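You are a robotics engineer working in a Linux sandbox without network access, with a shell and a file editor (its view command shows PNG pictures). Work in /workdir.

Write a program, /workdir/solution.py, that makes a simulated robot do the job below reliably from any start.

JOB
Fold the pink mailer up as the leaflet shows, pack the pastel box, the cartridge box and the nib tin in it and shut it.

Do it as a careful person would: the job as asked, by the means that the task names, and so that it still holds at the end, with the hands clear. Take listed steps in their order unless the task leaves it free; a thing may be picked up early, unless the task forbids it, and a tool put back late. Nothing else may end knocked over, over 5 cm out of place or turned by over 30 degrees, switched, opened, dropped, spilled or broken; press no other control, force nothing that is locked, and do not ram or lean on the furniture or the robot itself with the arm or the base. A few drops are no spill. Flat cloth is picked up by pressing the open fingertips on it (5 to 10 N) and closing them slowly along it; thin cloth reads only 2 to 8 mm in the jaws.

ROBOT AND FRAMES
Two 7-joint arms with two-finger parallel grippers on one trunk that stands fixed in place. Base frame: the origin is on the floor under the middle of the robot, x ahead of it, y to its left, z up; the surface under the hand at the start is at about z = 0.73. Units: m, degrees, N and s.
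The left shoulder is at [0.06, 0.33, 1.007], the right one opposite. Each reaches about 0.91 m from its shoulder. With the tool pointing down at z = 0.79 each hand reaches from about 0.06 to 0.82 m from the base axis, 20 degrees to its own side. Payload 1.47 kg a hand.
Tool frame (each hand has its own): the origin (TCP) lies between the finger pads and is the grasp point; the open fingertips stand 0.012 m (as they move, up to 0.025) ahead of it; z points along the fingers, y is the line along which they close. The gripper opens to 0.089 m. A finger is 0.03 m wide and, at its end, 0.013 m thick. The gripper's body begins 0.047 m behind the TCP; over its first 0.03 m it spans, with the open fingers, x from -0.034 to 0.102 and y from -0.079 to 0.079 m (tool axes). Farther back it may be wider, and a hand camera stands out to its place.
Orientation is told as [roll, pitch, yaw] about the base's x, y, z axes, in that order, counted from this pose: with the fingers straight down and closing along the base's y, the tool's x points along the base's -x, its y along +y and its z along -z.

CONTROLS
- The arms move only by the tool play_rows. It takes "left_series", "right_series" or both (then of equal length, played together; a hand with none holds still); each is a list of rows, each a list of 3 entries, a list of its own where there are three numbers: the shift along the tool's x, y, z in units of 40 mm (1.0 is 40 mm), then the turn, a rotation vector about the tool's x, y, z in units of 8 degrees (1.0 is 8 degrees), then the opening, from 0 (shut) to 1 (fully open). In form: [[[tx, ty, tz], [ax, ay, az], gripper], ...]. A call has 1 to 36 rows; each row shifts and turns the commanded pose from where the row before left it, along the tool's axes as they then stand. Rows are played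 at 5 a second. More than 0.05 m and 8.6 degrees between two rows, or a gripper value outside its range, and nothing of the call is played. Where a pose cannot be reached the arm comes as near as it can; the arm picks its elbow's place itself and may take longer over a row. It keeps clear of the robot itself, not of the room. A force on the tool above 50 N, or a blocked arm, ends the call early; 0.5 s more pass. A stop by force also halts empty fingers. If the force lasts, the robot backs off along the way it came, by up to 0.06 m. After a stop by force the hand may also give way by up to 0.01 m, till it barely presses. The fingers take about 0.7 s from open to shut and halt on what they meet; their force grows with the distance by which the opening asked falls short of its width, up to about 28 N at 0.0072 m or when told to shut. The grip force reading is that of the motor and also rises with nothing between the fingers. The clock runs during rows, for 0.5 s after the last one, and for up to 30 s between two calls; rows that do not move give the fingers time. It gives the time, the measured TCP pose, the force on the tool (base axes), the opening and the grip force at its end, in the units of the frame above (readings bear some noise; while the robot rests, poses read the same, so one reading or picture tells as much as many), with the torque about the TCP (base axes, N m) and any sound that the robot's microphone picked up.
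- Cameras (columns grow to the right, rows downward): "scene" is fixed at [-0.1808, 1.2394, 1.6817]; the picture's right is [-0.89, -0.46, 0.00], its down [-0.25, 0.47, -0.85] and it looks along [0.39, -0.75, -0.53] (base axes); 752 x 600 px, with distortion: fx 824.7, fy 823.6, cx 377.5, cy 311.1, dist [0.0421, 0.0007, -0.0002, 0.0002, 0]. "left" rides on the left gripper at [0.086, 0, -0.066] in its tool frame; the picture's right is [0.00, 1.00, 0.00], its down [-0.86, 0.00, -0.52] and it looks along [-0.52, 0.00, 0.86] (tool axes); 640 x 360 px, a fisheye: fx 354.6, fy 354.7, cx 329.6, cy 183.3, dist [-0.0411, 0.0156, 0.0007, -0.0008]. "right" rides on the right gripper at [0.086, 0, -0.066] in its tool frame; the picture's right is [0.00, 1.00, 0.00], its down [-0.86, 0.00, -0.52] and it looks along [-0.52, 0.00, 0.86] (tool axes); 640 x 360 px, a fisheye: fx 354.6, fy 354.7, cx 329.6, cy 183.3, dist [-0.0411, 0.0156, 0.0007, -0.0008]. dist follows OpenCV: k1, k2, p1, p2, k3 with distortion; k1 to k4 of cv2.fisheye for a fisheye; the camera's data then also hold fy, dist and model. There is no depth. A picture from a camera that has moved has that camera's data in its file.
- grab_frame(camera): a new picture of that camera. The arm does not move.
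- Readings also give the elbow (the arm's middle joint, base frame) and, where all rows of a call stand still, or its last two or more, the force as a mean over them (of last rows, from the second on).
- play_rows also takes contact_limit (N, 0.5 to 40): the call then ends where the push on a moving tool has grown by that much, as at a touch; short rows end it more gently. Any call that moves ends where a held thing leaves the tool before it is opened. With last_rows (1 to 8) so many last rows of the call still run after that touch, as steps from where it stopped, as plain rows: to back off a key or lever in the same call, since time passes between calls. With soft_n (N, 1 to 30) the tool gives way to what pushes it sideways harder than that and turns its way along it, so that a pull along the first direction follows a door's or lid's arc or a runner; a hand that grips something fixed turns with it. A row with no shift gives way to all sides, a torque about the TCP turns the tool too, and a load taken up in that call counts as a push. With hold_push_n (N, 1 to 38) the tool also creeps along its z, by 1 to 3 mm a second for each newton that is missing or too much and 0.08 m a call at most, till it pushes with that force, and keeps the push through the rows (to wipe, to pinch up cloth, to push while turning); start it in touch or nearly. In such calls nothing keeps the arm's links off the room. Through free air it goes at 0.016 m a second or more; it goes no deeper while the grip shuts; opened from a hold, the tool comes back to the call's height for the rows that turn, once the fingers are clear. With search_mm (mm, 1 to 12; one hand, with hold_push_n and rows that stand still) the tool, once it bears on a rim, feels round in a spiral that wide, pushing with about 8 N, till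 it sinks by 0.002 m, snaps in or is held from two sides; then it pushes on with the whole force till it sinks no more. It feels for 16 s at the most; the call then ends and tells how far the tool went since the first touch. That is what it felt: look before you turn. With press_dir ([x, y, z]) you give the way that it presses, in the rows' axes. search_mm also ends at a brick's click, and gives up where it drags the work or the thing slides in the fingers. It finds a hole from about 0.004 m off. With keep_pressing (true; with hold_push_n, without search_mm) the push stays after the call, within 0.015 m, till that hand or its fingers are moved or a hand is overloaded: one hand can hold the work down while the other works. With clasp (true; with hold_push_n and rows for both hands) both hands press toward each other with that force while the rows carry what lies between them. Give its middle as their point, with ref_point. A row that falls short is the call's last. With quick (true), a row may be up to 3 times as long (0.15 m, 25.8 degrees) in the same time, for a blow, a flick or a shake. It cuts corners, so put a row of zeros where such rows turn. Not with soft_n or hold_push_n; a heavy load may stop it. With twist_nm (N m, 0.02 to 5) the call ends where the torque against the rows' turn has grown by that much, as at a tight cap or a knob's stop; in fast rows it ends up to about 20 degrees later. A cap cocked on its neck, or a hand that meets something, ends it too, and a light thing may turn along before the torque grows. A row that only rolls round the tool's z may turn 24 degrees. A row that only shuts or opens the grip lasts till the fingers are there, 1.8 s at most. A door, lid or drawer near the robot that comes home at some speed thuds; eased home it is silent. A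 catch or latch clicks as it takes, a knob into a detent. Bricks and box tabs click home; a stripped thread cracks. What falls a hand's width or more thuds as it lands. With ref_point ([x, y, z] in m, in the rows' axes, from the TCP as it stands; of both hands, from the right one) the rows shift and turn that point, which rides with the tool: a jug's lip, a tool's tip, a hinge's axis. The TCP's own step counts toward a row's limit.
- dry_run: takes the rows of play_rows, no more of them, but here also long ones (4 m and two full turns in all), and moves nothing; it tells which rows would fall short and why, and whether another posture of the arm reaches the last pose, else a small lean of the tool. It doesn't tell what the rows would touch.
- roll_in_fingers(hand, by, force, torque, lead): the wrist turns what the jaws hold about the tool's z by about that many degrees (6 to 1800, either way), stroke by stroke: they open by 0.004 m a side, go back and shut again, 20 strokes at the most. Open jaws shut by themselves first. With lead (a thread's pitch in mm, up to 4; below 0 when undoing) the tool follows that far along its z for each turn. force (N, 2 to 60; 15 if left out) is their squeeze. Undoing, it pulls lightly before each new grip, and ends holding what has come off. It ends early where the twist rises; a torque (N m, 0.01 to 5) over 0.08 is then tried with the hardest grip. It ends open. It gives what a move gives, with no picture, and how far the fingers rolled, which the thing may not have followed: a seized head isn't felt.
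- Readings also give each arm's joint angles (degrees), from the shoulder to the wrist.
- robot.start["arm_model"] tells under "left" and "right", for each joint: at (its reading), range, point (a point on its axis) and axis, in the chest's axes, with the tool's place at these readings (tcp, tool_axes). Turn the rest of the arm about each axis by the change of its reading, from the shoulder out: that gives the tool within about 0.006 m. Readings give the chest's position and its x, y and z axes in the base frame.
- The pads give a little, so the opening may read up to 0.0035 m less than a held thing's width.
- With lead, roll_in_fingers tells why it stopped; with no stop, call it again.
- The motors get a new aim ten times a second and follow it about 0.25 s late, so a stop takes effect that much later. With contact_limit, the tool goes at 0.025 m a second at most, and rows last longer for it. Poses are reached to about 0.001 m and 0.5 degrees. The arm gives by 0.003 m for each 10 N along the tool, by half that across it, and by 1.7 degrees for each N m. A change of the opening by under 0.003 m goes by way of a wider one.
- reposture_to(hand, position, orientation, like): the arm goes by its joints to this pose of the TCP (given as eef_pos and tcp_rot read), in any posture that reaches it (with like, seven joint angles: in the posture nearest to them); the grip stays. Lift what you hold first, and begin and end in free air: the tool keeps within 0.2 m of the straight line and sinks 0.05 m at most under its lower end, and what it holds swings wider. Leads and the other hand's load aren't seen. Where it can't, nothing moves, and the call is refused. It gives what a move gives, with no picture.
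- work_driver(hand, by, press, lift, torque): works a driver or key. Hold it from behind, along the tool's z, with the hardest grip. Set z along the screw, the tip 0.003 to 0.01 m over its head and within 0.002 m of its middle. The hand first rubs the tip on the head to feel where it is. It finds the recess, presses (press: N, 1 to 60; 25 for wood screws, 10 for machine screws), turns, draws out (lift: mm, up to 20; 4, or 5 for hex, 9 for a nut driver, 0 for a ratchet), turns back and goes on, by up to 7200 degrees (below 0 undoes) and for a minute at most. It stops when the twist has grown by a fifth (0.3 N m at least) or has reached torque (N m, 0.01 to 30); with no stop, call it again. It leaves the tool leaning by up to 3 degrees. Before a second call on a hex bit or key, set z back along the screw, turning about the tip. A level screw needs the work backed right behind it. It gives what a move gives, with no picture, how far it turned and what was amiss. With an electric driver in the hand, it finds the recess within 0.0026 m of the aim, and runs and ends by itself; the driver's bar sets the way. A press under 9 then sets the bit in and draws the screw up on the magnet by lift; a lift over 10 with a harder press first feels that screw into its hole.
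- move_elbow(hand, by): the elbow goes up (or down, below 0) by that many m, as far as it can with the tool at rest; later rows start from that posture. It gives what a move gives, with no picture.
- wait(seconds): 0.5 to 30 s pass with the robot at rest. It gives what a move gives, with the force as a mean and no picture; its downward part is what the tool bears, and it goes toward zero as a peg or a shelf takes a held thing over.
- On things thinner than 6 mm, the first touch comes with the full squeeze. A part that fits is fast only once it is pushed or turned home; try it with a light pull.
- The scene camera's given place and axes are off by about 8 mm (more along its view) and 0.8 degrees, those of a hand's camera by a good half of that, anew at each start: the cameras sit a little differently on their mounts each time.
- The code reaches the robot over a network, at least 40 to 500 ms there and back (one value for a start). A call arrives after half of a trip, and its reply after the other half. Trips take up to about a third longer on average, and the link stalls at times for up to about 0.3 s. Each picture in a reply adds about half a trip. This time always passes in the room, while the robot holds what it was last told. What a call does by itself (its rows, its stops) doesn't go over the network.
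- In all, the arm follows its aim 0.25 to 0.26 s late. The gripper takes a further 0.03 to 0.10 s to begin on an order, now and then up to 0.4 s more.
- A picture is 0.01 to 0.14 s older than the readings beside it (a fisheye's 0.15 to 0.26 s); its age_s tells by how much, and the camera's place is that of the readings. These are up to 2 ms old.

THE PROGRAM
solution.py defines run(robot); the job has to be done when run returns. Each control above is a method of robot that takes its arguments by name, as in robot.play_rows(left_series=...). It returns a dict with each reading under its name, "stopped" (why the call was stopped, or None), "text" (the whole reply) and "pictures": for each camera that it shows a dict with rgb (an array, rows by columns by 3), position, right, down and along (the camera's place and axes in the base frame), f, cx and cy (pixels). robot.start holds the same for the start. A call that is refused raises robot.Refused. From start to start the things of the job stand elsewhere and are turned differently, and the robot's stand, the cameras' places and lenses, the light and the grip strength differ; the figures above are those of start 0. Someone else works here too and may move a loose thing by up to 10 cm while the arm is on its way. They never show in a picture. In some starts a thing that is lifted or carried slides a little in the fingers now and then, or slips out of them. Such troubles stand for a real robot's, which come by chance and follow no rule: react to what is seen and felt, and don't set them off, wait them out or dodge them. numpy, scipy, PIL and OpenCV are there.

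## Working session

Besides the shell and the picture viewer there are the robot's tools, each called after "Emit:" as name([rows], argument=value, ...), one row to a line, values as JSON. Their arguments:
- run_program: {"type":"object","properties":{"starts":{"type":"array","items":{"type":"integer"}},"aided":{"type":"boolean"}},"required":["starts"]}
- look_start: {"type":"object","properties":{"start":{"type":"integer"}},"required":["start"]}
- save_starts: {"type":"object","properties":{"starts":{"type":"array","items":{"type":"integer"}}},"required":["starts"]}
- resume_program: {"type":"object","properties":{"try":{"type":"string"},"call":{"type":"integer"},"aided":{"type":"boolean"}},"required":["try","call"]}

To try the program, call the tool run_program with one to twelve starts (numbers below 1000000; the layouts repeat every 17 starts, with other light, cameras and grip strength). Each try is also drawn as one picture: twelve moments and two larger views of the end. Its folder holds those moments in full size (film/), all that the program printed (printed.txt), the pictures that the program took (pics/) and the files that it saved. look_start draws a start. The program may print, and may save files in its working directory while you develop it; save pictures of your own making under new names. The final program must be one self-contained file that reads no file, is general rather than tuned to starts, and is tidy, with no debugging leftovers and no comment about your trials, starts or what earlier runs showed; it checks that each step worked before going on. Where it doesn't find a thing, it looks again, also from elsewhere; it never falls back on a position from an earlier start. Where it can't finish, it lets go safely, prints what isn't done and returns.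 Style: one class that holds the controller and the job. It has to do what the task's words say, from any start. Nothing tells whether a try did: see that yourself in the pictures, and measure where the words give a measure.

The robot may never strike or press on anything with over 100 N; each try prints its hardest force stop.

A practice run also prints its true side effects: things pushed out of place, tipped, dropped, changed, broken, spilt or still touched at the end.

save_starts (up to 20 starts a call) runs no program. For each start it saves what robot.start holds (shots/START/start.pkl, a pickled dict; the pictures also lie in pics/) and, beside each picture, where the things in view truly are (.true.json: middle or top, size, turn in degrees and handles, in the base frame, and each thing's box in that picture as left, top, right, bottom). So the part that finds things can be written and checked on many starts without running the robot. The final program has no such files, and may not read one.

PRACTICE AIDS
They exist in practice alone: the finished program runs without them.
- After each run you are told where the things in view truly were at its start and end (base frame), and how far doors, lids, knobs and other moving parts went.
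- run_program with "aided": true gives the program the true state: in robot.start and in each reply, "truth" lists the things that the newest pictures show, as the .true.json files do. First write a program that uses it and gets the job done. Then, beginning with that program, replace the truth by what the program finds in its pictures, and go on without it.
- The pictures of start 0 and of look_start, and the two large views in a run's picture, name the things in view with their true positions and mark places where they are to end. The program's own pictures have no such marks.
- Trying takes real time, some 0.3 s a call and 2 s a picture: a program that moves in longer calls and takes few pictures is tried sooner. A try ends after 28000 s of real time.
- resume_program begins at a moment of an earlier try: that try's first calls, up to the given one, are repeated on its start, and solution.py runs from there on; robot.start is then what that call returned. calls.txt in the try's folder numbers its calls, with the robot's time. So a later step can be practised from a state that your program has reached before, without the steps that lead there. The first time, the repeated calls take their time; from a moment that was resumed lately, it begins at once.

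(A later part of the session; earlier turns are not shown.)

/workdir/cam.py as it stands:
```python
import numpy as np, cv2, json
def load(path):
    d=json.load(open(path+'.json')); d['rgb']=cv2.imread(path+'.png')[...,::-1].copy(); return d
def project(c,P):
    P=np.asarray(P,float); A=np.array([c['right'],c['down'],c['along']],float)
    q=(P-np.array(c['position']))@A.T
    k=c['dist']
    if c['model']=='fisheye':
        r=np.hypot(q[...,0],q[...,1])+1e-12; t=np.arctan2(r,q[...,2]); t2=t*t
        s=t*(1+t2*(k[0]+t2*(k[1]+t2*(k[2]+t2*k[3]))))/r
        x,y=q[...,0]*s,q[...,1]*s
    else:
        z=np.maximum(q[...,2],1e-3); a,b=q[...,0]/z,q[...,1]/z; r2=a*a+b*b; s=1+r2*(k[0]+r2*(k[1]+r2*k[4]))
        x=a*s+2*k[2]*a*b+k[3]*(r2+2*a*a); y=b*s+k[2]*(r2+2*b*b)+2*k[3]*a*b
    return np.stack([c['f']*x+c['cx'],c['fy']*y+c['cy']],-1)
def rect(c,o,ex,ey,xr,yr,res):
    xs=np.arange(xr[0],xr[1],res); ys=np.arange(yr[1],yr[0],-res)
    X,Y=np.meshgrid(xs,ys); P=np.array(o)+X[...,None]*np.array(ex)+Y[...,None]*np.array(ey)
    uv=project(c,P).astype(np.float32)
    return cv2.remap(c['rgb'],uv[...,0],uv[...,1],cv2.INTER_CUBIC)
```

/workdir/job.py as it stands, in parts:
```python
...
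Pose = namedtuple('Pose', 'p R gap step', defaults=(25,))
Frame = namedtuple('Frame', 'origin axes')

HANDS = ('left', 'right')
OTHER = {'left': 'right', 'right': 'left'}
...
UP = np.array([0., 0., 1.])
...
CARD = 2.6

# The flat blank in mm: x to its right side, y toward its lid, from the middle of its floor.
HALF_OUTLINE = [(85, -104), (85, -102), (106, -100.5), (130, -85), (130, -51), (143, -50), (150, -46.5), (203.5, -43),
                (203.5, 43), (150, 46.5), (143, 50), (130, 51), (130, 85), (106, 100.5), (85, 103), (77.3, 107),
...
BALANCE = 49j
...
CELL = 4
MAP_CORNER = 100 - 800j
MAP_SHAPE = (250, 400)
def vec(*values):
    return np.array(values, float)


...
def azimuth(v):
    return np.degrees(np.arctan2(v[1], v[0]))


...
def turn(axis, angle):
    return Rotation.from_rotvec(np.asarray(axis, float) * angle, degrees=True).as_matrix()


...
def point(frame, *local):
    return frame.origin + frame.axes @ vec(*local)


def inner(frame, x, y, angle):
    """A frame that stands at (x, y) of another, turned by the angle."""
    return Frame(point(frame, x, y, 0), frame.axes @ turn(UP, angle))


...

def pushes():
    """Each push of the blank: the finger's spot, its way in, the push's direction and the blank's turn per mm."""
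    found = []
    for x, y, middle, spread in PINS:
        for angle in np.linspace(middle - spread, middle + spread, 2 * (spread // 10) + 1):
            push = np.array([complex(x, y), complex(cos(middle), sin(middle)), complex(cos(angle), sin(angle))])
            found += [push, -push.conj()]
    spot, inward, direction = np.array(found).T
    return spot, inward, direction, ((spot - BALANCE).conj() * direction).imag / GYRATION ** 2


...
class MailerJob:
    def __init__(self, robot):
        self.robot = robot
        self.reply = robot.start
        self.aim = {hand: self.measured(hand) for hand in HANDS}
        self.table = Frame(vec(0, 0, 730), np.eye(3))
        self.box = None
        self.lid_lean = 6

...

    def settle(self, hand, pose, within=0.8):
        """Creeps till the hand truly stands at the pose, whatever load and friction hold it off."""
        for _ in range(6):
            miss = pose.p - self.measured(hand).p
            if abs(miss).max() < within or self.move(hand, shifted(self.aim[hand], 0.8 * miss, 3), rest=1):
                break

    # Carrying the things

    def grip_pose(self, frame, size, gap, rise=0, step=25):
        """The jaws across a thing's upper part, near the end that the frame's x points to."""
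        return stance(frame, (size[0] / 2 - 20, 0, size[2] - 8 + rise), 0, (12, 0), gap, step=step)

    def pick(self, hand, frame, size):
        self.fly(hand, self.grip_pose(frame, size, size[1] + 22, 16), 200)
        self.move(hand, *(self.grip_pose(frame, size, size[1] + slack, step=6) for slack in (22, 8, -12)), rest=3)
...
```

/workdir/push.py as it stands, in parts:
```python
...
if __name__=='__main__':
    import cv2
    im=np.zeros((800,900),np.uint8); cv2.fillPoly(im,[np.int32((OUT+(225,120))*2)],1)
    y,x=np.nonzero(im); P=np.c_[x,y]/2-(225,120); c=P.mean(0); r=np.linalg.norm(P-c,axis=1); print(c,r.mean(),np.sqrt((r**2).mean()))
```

View /workdir/v/b.png

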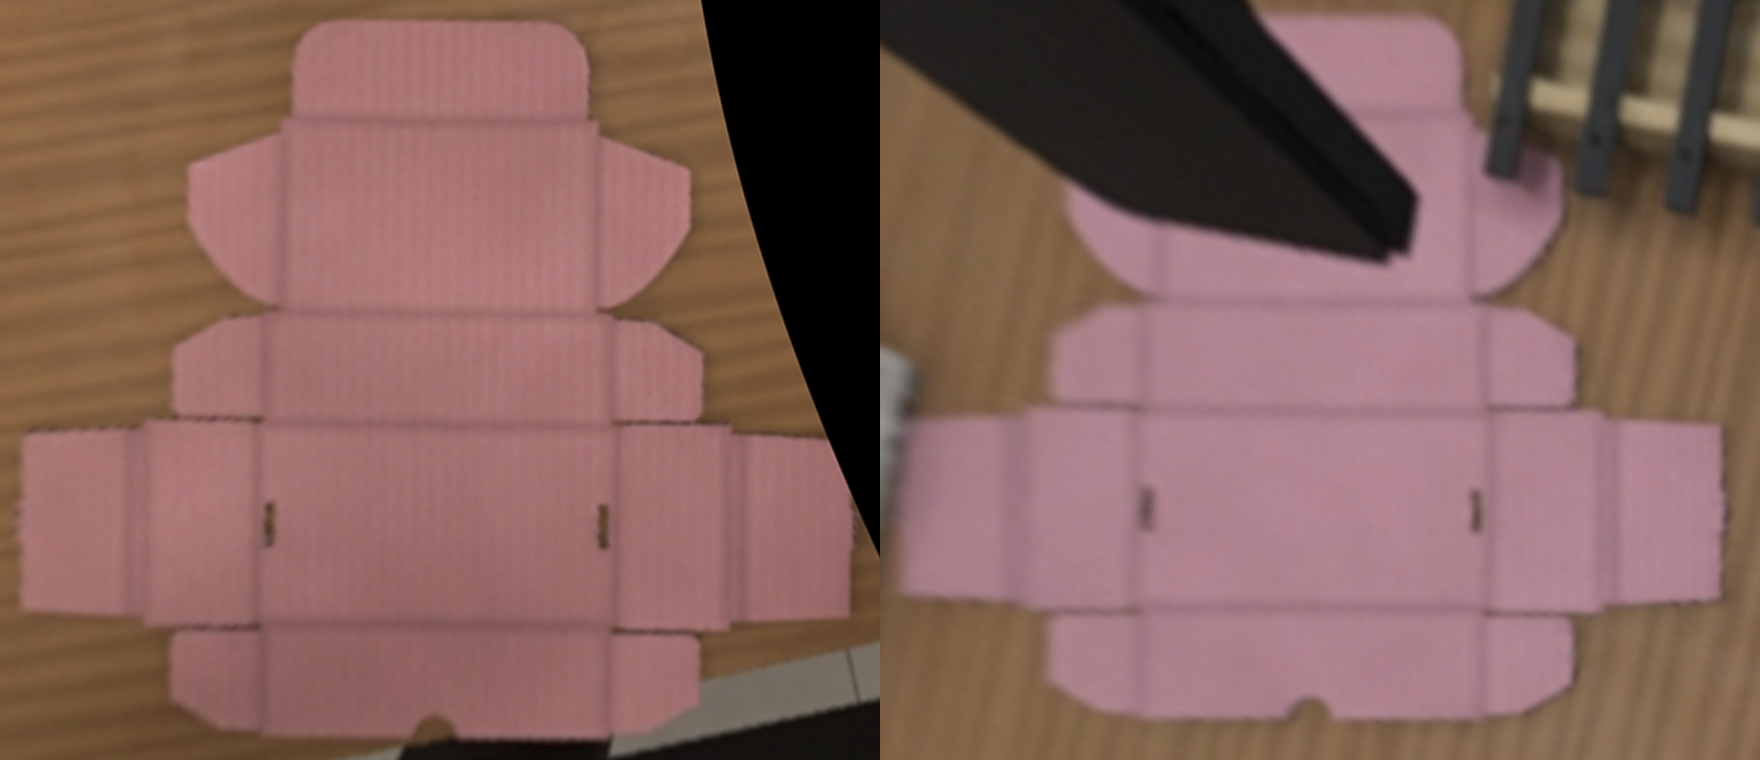

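```bash
cd /workdir; cp job.py job_v1.py; python3 - <<'E'
s=open('job.py').read()
s=s.replace('''import numpy as np
from scipy.spatial''','''import cv2
import numpy as np
from scipy import ndimage
from scipy.optimize import minimize
from scipy.spatial''')
s=s.replace('''Frame = namedtuple('Frame', 'origin axes')
''','''Frame = namedtuple('Frame', 'origin axes')
Picture = namedtuple('Picture', 'hand lens camera tint kind blush')
''')
a=s.index('# The flat blank in mm'); b=s.index('HALF_OUTLINE = ')
s=s[:a]+'''THINGS = {'pastel box': (78, 50, 18), 'cartridge box': (58, 40, 17), 'nib tin': (60, 36, 17)}

# The flat blank in mm: x to its right side, y toward its lid, from the middle of its floor.
# Each panel has its parent and its outline, which runs anticlockwise and begins with the crease.
PANELS = {
    'floor': (None, [(-88, -49), (88, -49), (88, 49), (-88, 49)]),
    'front wall': ('floor', [(85, -49), (-85, -49), (-85, -104), (-10, -104), (-7, -97), (0, -94), (7, -97), (10, -104),
                             (85, -104)]),
    'back wall': ('floor', [(-85, 49), (85, 49), (85, 104), (-85, 104)]),
    'lid': ('back wall', [(-77.3, 104), (77.3, 104), (77.3, 198.5), (-77.3, 198.5)]),
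    'tuck': ('lid', [(-73, 198.5), (73, 198.5), (73, 228), (70.5, 238), (63, 245.5), (53, 248), (-53, 248), (-63, 245.5),
                     (-70.5, 238), (-73, 228)]),
    'right front ear': ('front wall', [(85, -51.5), (85, -102), (106, -100.5), (130, -85), (130, -56), (126, -52)]),
    'right back ear': ('back wall', [(85, 102), (85, 51.5), (126, 52), (130, 56), (130, 85), (106, 100.5)]),
    'right outer wall': ('floor', [(88, 50), (88, -50), (143, -50), (143, 50)]),
    'right wall top': ('right outer wall', [(143, 46.5), (143, -46.5), (150, -46.5), (150, 46.5)]),
    'right inner wall': ('right wall top', [(150, 46.5), (150, -46.5), (203.5, -43), (203.5, -10), (205.5, -9), (205.5, 9),
                                            (203.5, 10), (203.5, 43)]),
    'right wing': ('lid', [(77.3, 192), (77.3, 107), (92, 110), (107, 124), (123.5, 148), (123.5, 177)])}
PANELS.update({name.replace('right', 'left'):
               (parent.replace('right', 'left'), [(-x, y) for x, y in ring[1::-1] + ring[:1:-1]])
               for name, (parent, ring) in PANELS.items() if 'right' in name})
'''+s[b:]
a=s.index('def pushes():')
s=s[:a]+'''def edge_marks(spacing):
    """Points along all panels' edges: each one's panel, its place and the edge's direction."""
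    marks = []
    for number, (_, ring) in enumerate(PANELS.values()):
        for a, b in zip(ring, ring[1:] + ring[:1]):
            edge = vec(*b, 0) - vec(*a, 0)
            count = max(1, round(np.linalg.norm(edge) / spacing))
            marks += [(number, vec(*a, 0) + edge * (k + 0.5) / count, edge / np.linalg.norm(edge)) for k in range(count)]
    return [np.array(column) for column in zip(*marks)]


MARK_PANEL, MARK_PLACE, MARK_WAY = edge_marks(5)


def panel_frames(box, folds):
    """The origins and axes that carry the flat panels to their places, for these angles of the creases."""
    frames = {None: Frame(point(box, 0, 0, CARD / 2), box.axes)}
    for name, (parent, ring) in PANELS.items():
        start, crease = vec(*ring[0], 0), vec(*ring[1], 0) - vec(*ring[0], 0)
        frames[name] = frames[parent]
        if folds.get(name):
            spin = turn(crease / np.linalg.norm(crease), folds[name])
            frames[name] = Frame(point(frames[parent], *(start - spin @ start)), frames[parent].axes @ spin)
    return Frame(*(np.array(column[1:]) for column in zip(*frames.values())))


def project(picture, mount, points):
    """The pixels of points in a hand's fisheye, whose mount is off by this shift and turn."""
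    f, fy, cx, cy, dist = picture.lens
    seen = ((points - picture.camera.origin) @ picture.camera.axes - mount[:3]) @ turn(mount[3:], 1)
    radius = np.hypot(seen[..., 0], seen[..., 1]) + 1e-9
    angle = np.arctan2(radius, seen[..., 2])
    angle *= np.polyval([*dist[::-1], 1], np.minimum(angle, 1.4) ** 2)
    return seen[..., :2] * (angle / radius)[..., None] * (f, fy) + (cx, cy)


def mark_pixels(picture, mount, frames, ahead_by=0):
    """Where the edge marks show, each on the face turned to the camera, and which face that is."""
    facing = np.sign(((picture.camera.origin - frames.origin) * frames.axes[:, :, 2]).sum(1))[MARK_PANEL]
    places = MARK_PLACE + ahead_by * MARK_WAY + np.outer(facing, UP * CARD / 2)
    return project(picture, mount, frames.origin[MARK_PANEL] + np.einsum('nij,nj->ni', frames.axes[MARK_PANEL], places)), facing


def silhouette(picture, pixels):
    mask = np.zeros(picture.kind.shape, np.uint8)
    for number in range(len(PANELS)):
        cv2.fillPoly(mask, [np.round(8 * pixels[MARK_PANEL == number]).astype(np.int32)], 1, shift=3)
    return mask


def sample(image, pixels, order=0):
    return ndimage.map_coordinates(image, [pixels[..., 1], pixels[..., 0]], order=order)


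def match_edges(picture, mount, frames, reach):
    """Pairs marks on the mailer's silhouette with steps from pink to wood: gives the marks, normals and pixels."""
    pixels, facing = mark_pixels(picture, mount, frames)
    way = mark_pixels(picture, mount, frames, 1)[0] - pixels
    normals = way[:, ::-1] * (-1, 1) * (facing / np.linalg.norm(way, axis=1))[:, None]
    mask = silhouette(picture, pixels)
    marks = np.flatnonzero(sum(sample(mask, pixels + k * normals) for k in (2.5, 4, 6)) == 0)
    offsets = np.arange(-reach - 6, reach + 7)
    lines = pixels[marks, None] + offsets[:, None] * normals[marks, None]
    kind, blush = sample(picture.kind, lines), sample(picture.blush, lines, 1)
    slope = np.maximum(0, np.roll(blush, 1, 1) - np.roll(blush, -1, 1))
    step = (np.roll(kind, 3, 1) > 0) & (np.roll(kind, -5, 1) < 0) & (abs(offsets) <= reach)
    merit = step * slope * (1 - 0.5 * (offsets / reach) ** 2)
    around = slope ** 2 * (abs(offsets - offsets[merit.argmax(1), None]) <= 2)
    found = merit.max(1, initial=0) > 0
    marks, shift = marks[found], around[found] @ offsets / around[found].sum(1)
    return marks, normals[marks], pixels[marks] + shift[:, None] * normals[marks]


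def coloured(picture, name):
    """The pixels that have a thing's colour."""
    red, blue, light = np.moveaxis(picture.tint, -1, 0)
    return {'pastel box': (blue > 0.45) & (red < -0.26) & (light > -1.2),
            'cartridge box': (red > -0.33) & ((blue < -0.28) | (red < -0.11) & (blue < 0.2) & (light > 0.3)) & (red < 0.05),
            'nib tin': (red < -0.44) & (blue < 0.27) & (light > -1)}[name]


'''+s[a:]
a=s.index('    # Carrying the things')
s=s[:a]+'''    # Seeing

    def picture(self, hand):
        return self.develop(hand, self.robot.grab_frame(camera=hand)['pictures'][hand])

    def develop(self, hand, shot):
        """Tells each pixel's tint against the table's wood, and whether it is pink (1), wood (-1) or neither."""
        rgb = shot['rgb'].astype(np.float32) + 4
        red, green, blue = np.moveaxis(np.log(cv2.GaussianBlur(rgb, (0, 0), 0.8)), -1, 0)
        tint = np.dstack([red - green, blue - green, green])
        if hand not in self.wood:
            self.wood[hand] = np.median(tint[(red - blue > 0.35) & (green - blue > 0.12) & (red - green > 0.08)], 0)
        tint -= self.wood[hand]
        lit = tint[..., 2] > -1.1
        pink = lit & (abs(tint[..., 0] - 0.15) < 0.25) & (abs(tint[..., 1] - 0.39) < 0.19)
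        wood = lit & (abs(tint[..., 0] - 0.03) < 0.14) & (abs(tint[..., 1]) < 0.18)
        camera = Frame(1000 * vec(*shot['position']), np.c_[shot['right'], shot['down'], shot['along']])
        return Picture(hand, [shot[key] for key in ('f', 'fy', 'cx', 'cy', 'dist')], camera, tint,
                       pink.astype(np.int8) - wood, rgb[..., 2] - rgb[..., 1] * np.exp(self.wood[hand][1]))

    def from_above(self, picture, image, height=0):
        """An image of the picture's size, laid out on the map of the table."""
        x, y = (np.indices(MAP_SHAPE) + 0.5) * CELL + vec(MAP_CORNER.real, MAP_CORNER.imag)[:, None, None]
        spots = np.dstack([x, y, np.full(MAP_SHAPE, self.table.origin[2] + height)])
        return sample(image, project(picture, self.mount[picture.hand], spots))

    def agreement(self, pictures, box, folds):
        """How many more pink pixels than wood pixels the mailer would cover."""
        frames = panel_frames(box, folds)
        return sum(int(p.kind[silhouette(p, mark_pixels(p, self.mount[p.hand], frames)[0]) > 0].sum()) for p in pictures)

    def search(self, pictures, guesses):
        """The mailer's rough place: the best that a climb from any of the guesses (x, y, yaw) leads to."""
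        def climb(guess, rounds):
            return minimize(lambda place: -self.agreement(pictures, inner(self.table, *place), self.folds), guess,
                            method='Nelder-Mead', options={'maxfev': rounds, 'xatol': 1, 'fatol': 50, 'initial_simplex':
                                                           guess + np.r_[np.zeros((1, 3)), np.diag([30, 30, 12])]})
        best = min((climb(vec(*guess), 45) for guess in guesses), key=lambda result: result.fun)
        return inner(self.table, *climb(best.x, 120).x)

    def fit(self, sittings, slack=None, calibrate=False):
        """Fits the mailer's edges to pictures; gives the share of found edges that agree, and its place's doubt in mm.

        Each sitting is a rough place and the pictures taken of it there; the last one tells where it is now.
        slack holds how many degrees each crease may be off. With calibrate, the cameras' mounts are fitted too.
        """
        slack = slack or {}
        places = [(*box.origin[:2], azimuth(box.axes[:, 0])) for box, _ in sittings]
        state = np.r_[self.mount['left'], self.mount['right'], [self.folds.get(name, 0) for name in slack], np.ravel(places)]
        expected = np.r_[np.zeros(12), state[12:]]
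        spread = np.r_[([4] * 3 + [0.45] * 3) * 2, list(slack.values()), [15, 15, 6] * len(places)]
        free = np.arange(0 if calibrate else 12, len(state))

        def views(state):
            folds = {**self.folds, **dict(zip(slack, state[12:]))}
            for place, (_, pictures) in zip(state[12 + len(slack):].reshape(-1, 3), sittings):
                frames = panel_frames(inner(self.table, *place), folds)
                yield from ((p, state[:12].reshape(2, 6)[HANDS.index(p.hand)], frames) for p in pictures)

        def misses(state):
            return np.concatenate([((mark_pixels(*view)[0][marks] - pixels) * normals).sum(1)
                                   for view, (marks, normals, pixels) in zip(views(state), matches)])
        for reach in (18, 14, 10, 7, 5, 4, 4):
            matches = [match_edges(*view, reach) for view in views(state)]
            miss = misses(state)
            slopes = np.stack([misses(state + 0.1 * (np.arange(len(state)) == k)) - miss for k in free], 1) / 0.1
            step = np.zeros(len(free))
            for _ in range(4):
                weight = 1 / (1 + ((miss + slopes @ step) * 5 / reach) ** 2)
                doubt = np.linalg.inv((slopes.T * weight) @ slopes + np.diag(spread[free] ** -2.))
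                step = -doubt @ ((slopes.T * weight) @ miss + ((state - expected) / spread ** 2)[free])
            state[free] += step
        self.mount = dict(zip(HANDS, state[:12].reshape(2, 6)))
        self.folds.update(zip(slack, state[12:]))
        self.box = inner(self.table, *state[-3:])
        self.debug = state, matches, misses(state), np.sqrt(np.diag(doubt))
        matches = [match_edges(*view, 14) for view in views(state)]
        miss = misses(state)
        return (abs(miss) < 2).sum() / (len(miss) + 1), np.sqrt(np.diag(doubt)[-3:] @ (1, 1, 2))

    def find_thing(self, pictures, name):
        """A thing's frame on the table, from the coloured patch that is most like its silhouette; None if none is."""
        size = vec(*THINGS[name])
        corners = vec((1, 1), (1, -1), (-1, -1), (-1, 1)) * size[:2] / 2
        corners = np.r_[np.c_[corners, np.zeros(4)], np.c_[corners, np.full(4, size[2])]]
        best = 0.75, None
        for picture in pictures:
            mask = cv2.morphologyEx(coloured(picture, name).astype(np.uint8), cv2.MORPH_CLOSE, np.ones((5, 5), np.uint8))
            count, labels = cv2.connectedComponents(mask)
            spread = self.from_above(picture, labels, size[2])
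            for label in np.flatnonzero(abs(np.bincount(spread.ravel()) * CELL ** 2 / size[0] / size[1] - 1.35) < 0.7):
                hull = cv2.convexHull(np.argwhere(labels == label)[:, ::-1].astype(np.float32))
                middle = (np.argwhere(spread == label).mean(0) + 0.5) * CELL + (MAP_CORNER.real, MAP_CORNER.imag)

                def unlikeness(place):
                    frame = inner(self.table, *place)
                    pixels = project(picture, self.mount[picture.hand], frame.origin + corners @ frame.axes.T)
                    outline = cv2.convexHull(pixels.astype(np.float32))
                    shared = cv2.intersectConvexConvex(hull, outline)[0]
                    return -shared / (cv2.contourArea(hull) + cv2.contourArea(outline) - shared)
                guess = min((vec(*middle, yaw) for yaw in range(0, 180, 10)), key=unlikeness)
                result = minimize(unlikeness, guess, method='Nelder-Mead', options={
                    'xatol': 0.1, 'initial_simplex': guess + np.r_[np.zeros((1, 3)), np.diag([4, 4, 6])]})
                if -result.fun > best[0]:
                    best = -result.fun, inner(self.table, *result.x)
        self.debug = best[0]
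        return best[1]

'''+s[a:]
s=s.replace('''        self.box = None
''','''        self.wood = {}
        self.mount = {hand: np.zeros(6) for hand in HANDS}
        self.box = None
        self.folds = {}
''')
open('job.py','w').write(s)
E
cat > off.py <<'E'
import glob,json,pickle,time,types
from job import *
import cam
np.set_printoptions(precision=1,suppress=True,linewidth=200)
def mk():
    return MailerJob(types.SimpleNamespace(start=pickle.load(open('/workdir/shots/0/start.pkl','rb'))))
def pic(s,f): f=f[:-4] if f.endswith('.png') else f; return s.develop(f.split('_')[-1],cam.load(f))
def pl(b): return np.r_[b.origin[:2],azimuth(b.axes[:,0])]
def draw(s,p,f,box=None,folds=None):
    im=cv2.imread(f).copy(); fr=panel_frames(box or s.box,s.folds if folds is None else folds); K=2
    im=cv2.resize(im,None,fx=K,fy=K,interpolation=cv2.INTER_CUBIC)
    px=mark_pixels(p,s.mount[p.hand],fr)[0]
    for q in px: cv2.circle(im,tuple(np.int32((q+.5)*K*4-2)),3,(255,255,0),-1,16,2)
    m,n,o=match_edges(p,s.mount[p.hand],fr,8)
    for q,k,nn in zip(o,m,n): cv2.circle(im,tuple(np.int32((q+.5)*K*4-2)),6,(0,255,0) if abs((q-px[k])@nn)<2 else (0,0,255),-1,16,2)
    return im
E
cat > t1.py <<'E'
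from off import *
for r in ('110_start0','110_start1','110_start5','110_start16'):
    s=mk(); fs=sorted(glob.glob('runs/%s/pics/0*_[lr]*.png'%r))[2:]; P=[pic(s,f) for f in fs]; T=json.load(open('runs/%s/truth.json'%r))
    t=time.time()
    pk=sum(s.from_above(p,p.kind) for p in P)>0
    lab,n=ndimage.label(pk); c=(np.argwhere(lab==np.bincount(lab.ravel())[1:].argmax()+1).mean(0)+.5)*CELL@(1,1j)+MAP_CORNER
    b=s.search(P[:2],[((c-BALANCE*np.exp(1j*np.radians(a))).real,(c-BALANCE*np.exp(1j*np.radians(a))).imag,a) for a in range(0,360,45)])
    print(r,'search',pl(b),'%.1fs'%(time.time()-t),[(t['centre'],t['yaw']) for q in T[::2] for t in q if t['name']=='pink mailer'])
    for tag,S in (('static',[(b,P)]),('2pairs',[(b,P[:2]),(b,P[2:4])]),('3pairs',[(b,P[:2]),(b,P[2:4]),(b,P[4:])])):
        s.mount={h:np.zeros(6) for h in HANDS}; t=time.time(); q=s.fit(S,calibrate=True)
        print('  ',tag,np.round(q,2),s.debug[0][12:],'mount',np.round(s.debug[0][:12],2).tolist(),'rms %.2f n=%d'%(np.median(abs(s.debug[2]))*1.48,len(s.debug[2])),'%.1fs'%(time.time()-t))
        if tag=='static': print('      sd',np.round(s.debug[3],2).tolist()); keep=s.mount
        if r=='110_start0' and tag=='static': cv2.imwrite('v/b.png',np.vstack([draw(s,P[k],fs[k]) for k in (1,3)]))
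    for n in THINGS:
        t=time.time(); f=s.find_thing(P[:4],n); print('   ',n,f and pl(f),'%.2f'%s.debug,[(t['centre'],t['yaw']) for t in T[2] if t['name']==n],'%.1fs'%(time.time()-t))
E
python3 t1.py
```

```text
110_start0 search [ 331.5 -127.4 -102.8] 2.0s [([0.336, -0.126, 0.731], -103.0), ([0.336, -0.126, 0.731], -103.0), ([0.336, -0.126, 0.731], -103.0)]
   static [1.  0.1] [ 335.6 -126.1 -102.9] mount [1.94, 3.73, 2.51, -0.1, 0.09, -0.22, -1.62, -0.65, 7.26, 0.1, 0.43, -0.47] rms 0.31 n=1570 0.8s
      sd [0.34, 0.43, 0.18, 0.05, 0.04, 0.02, 0.42, 0.48, 0.17, 0.06, 0.05, 0.03, 0.07, 0.09, 0.03]
   2pairs [1.  0.5] [ 335.4 -125.2 -103.1  335.  -126.  -103.2] mount [2.24, 4.54, 2.67, -0.1, 0.04, 0.06, 1.25, -1.47, 6.39, 0.05, 0.12, -0.32] rms 0.27 n=1049 0.4s
   3pairs [1.  0.3] [ 335.8 -126.  -102.8  335.5 -126.  -102.9  335.4 -126.3 -102.9] mount [1.97, 4.04, 2.52, -0.07, 0.1, -0.21, -1.44, -0.44, 7.36, 0.11, 0.43, -0.48] rms 0.30 n=1568 1.1s
    pastel box [500.2 163.   69.7] 0.91 [([0.499, 0.161, 0.739], -111.0)] 0.3s
    cartridge box [598.8 105.6  66.7] 0.97 [([0.599, 0.105, 0.738], -114.0)] 0.2s
    nib tin [301.6 187.9 124.9] 0.89 [([0.302, 0.188, 0.738], -58.0)] 0.2s
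110_start1 search [ 640.3 -344.7 -170.5] 1.8s [([0.638, -0.341, 0.731], -170.0), ([0.638, -0.341, 0.731], -170.0), ([0.638, -0.341, 0.731], -170.0)]
   static [1.  0.4] [ 637.2 -341.4 -170.1] mount [-0.83, 2.05, 7.3, -0.21, -0.36, 0.09, 4.64, -3.16, -0.08, 0.17, -0.24, -0.25] rms 0.23 n=965 0.8s
      sd [0.7, 0.5, 0.32, 0.05, 0.05, 0.04, 0.55, 0.44, 0.31, 0.06, 0.07, 0.08, 0.26, 0.3, 0.08]
   2pairs [1.  2.1] [ 638.3 -342.2 -169.9  638.8 -339.9 -169.9] mount [-1.66, 2.34, 4.82, -0.06, -0.22, -0.13, 2.33, -1.72, -0.09, 0.23, -0.08, -0.33] rms 0.20 n=727 0.7s
   3pairs [1.  0.7] [ 636.8 -342.6 -170.3  636.4 -341.4 -170.3  636.7 -341.8 -170.4] mount [-0.79, 2.39, 6.92, -0.16, -0.42, 0.15, 5.14, -2.9, 0.32, 0.17, -0.37, -0.05] rms 0.19 n=964 1.1s
    pastel box [447.3   3.5 169.5] 0.95 [([0.448, 0.005, 0.739], 169.0)] 0.3s
    cartridge box [750.7 -39.2 107.2] 0.97 [([0.75, -0.038, 0.738], -73.0)] 0.2s
    nib tin [595.6 -21.2 159.2] 0.84 [([0.592, -0.019, 0.738], -21.0)] 0.2s
110_start5 search [ 637.2 -199.5 -115.3] 1.7s [([0.641, -0.2, 0.733], -115.0), ([0.647, -0.188, 0.733], -118.0), ([0.65, -0.184, 0.733], -119.0)]
   static [0.8 0.4] [ 645.2 -186.2 -116.5] mount [-10.18, -12.88, 8.32, -0.97, 0.36, -0.39, -8.95, 6.6, -2.05, 0.19, 1.58, -0.46] rms 0.96 n=1057 0.6s
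      sd [0.75, 0.76, 0.54, 0.08, 0.06, 0.05, 0.67, 0.63, 0.42, 0.07, 0.08, 0.08, 0.19, 0.3, 0.08]
   2pairs [1.  1.7] [ 640.1 -200.4 -115.   647.  -188.4 -117.8] mount [-0.77, -5.11, -0.98, -0.04, -0.61, 0.17, 0.05, 0.43, 3.47, -0.28, -0.11, -0.15] rms 0.26 n=914 0.6s
   3pairs [1.  0.4] [ 640.4 -200.1 -115.   646.8 -188.  -117.7  650.2 -184.3 -118.7] mount [-1.96, -5.39, -0.86, -0.06, -0.51, 0.09, -0.19, 1.19, 3.35, -0.22, -0.04, -0.17] rms 0.26 n=1122 1.1s
    pastel box [519.8  42.7 145.5] 0.92 [([0.519, 0.044, 0.739], 146.0)] 0.3s
    cartridge box [691.4 157.4  72.1] 0.97 [([0.692, 0.157, 0.738], 72.0)] 0.2s
    nib tin [610.3  35.6  95.2] 0.81 [([0.61, 0.038, 0.738], 89.0)] 0.1s
110_start16 search [ 561.9 -201.6   46.5] 1.8s [([0.559, -0.192, 0.733], 47.0), ([0.563, -0.205, 0.733], 47.0), ([0.565, -0.211, 0.733], 47.0)]
   static [0.7 0.2] [ 562.3 -202.9   47.1] mount [-8.85, 1.71, 2.62, 0.53, -0.06, 0.19, -6.84, 3.42, 4.85, 0.41, 0.85, -0.25] rms 0.97 n=1430 0.8s
      sd [0.42, 0.5, 0.24, 0.06, 0.04, 0.03, 0.72, 0.74, 0.24, 0.09, 0.09, 0.05, 0.11, 0.12, 0.05]
   2pairs [1.  1.4] [ 559.6 -194.2   46.6  562.2 -206.7   46.9] mount [-0.05, 1.58, 1.4, 0.65, -0.09, 0.46, 0.65, 2.25, 3.66, 0.58, 1.05, 0.13] rms 0.46 n=1031 0.8s
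   3pairs [1.  0.3] [ 560.1 -193.9   46.9  563.1 -205.6   47.2  564.5 -211.9   47.2] mount [0.23, 0.15, 1.42, 0.56, -0.1, 0.21, 1.47, 1.22, 3.57, 0.36, 0.93, -0.2] rms 0.45 n=1491 1.0s
    pastel box [330.8 117.9 135.5] 0.97 [([0.329, 0.118, 0.739], 135.0)] 0.2s
    cartridge box [ 320.2 -176.1   37.8] 0.95 [([0.315, -0.177, 0.738], 34.0)] 0.2s
    nib tin [510.7 167.8 154.2] 0.81 [([0.509, 0.168, 0.738], 154.0)] 0.3s
```

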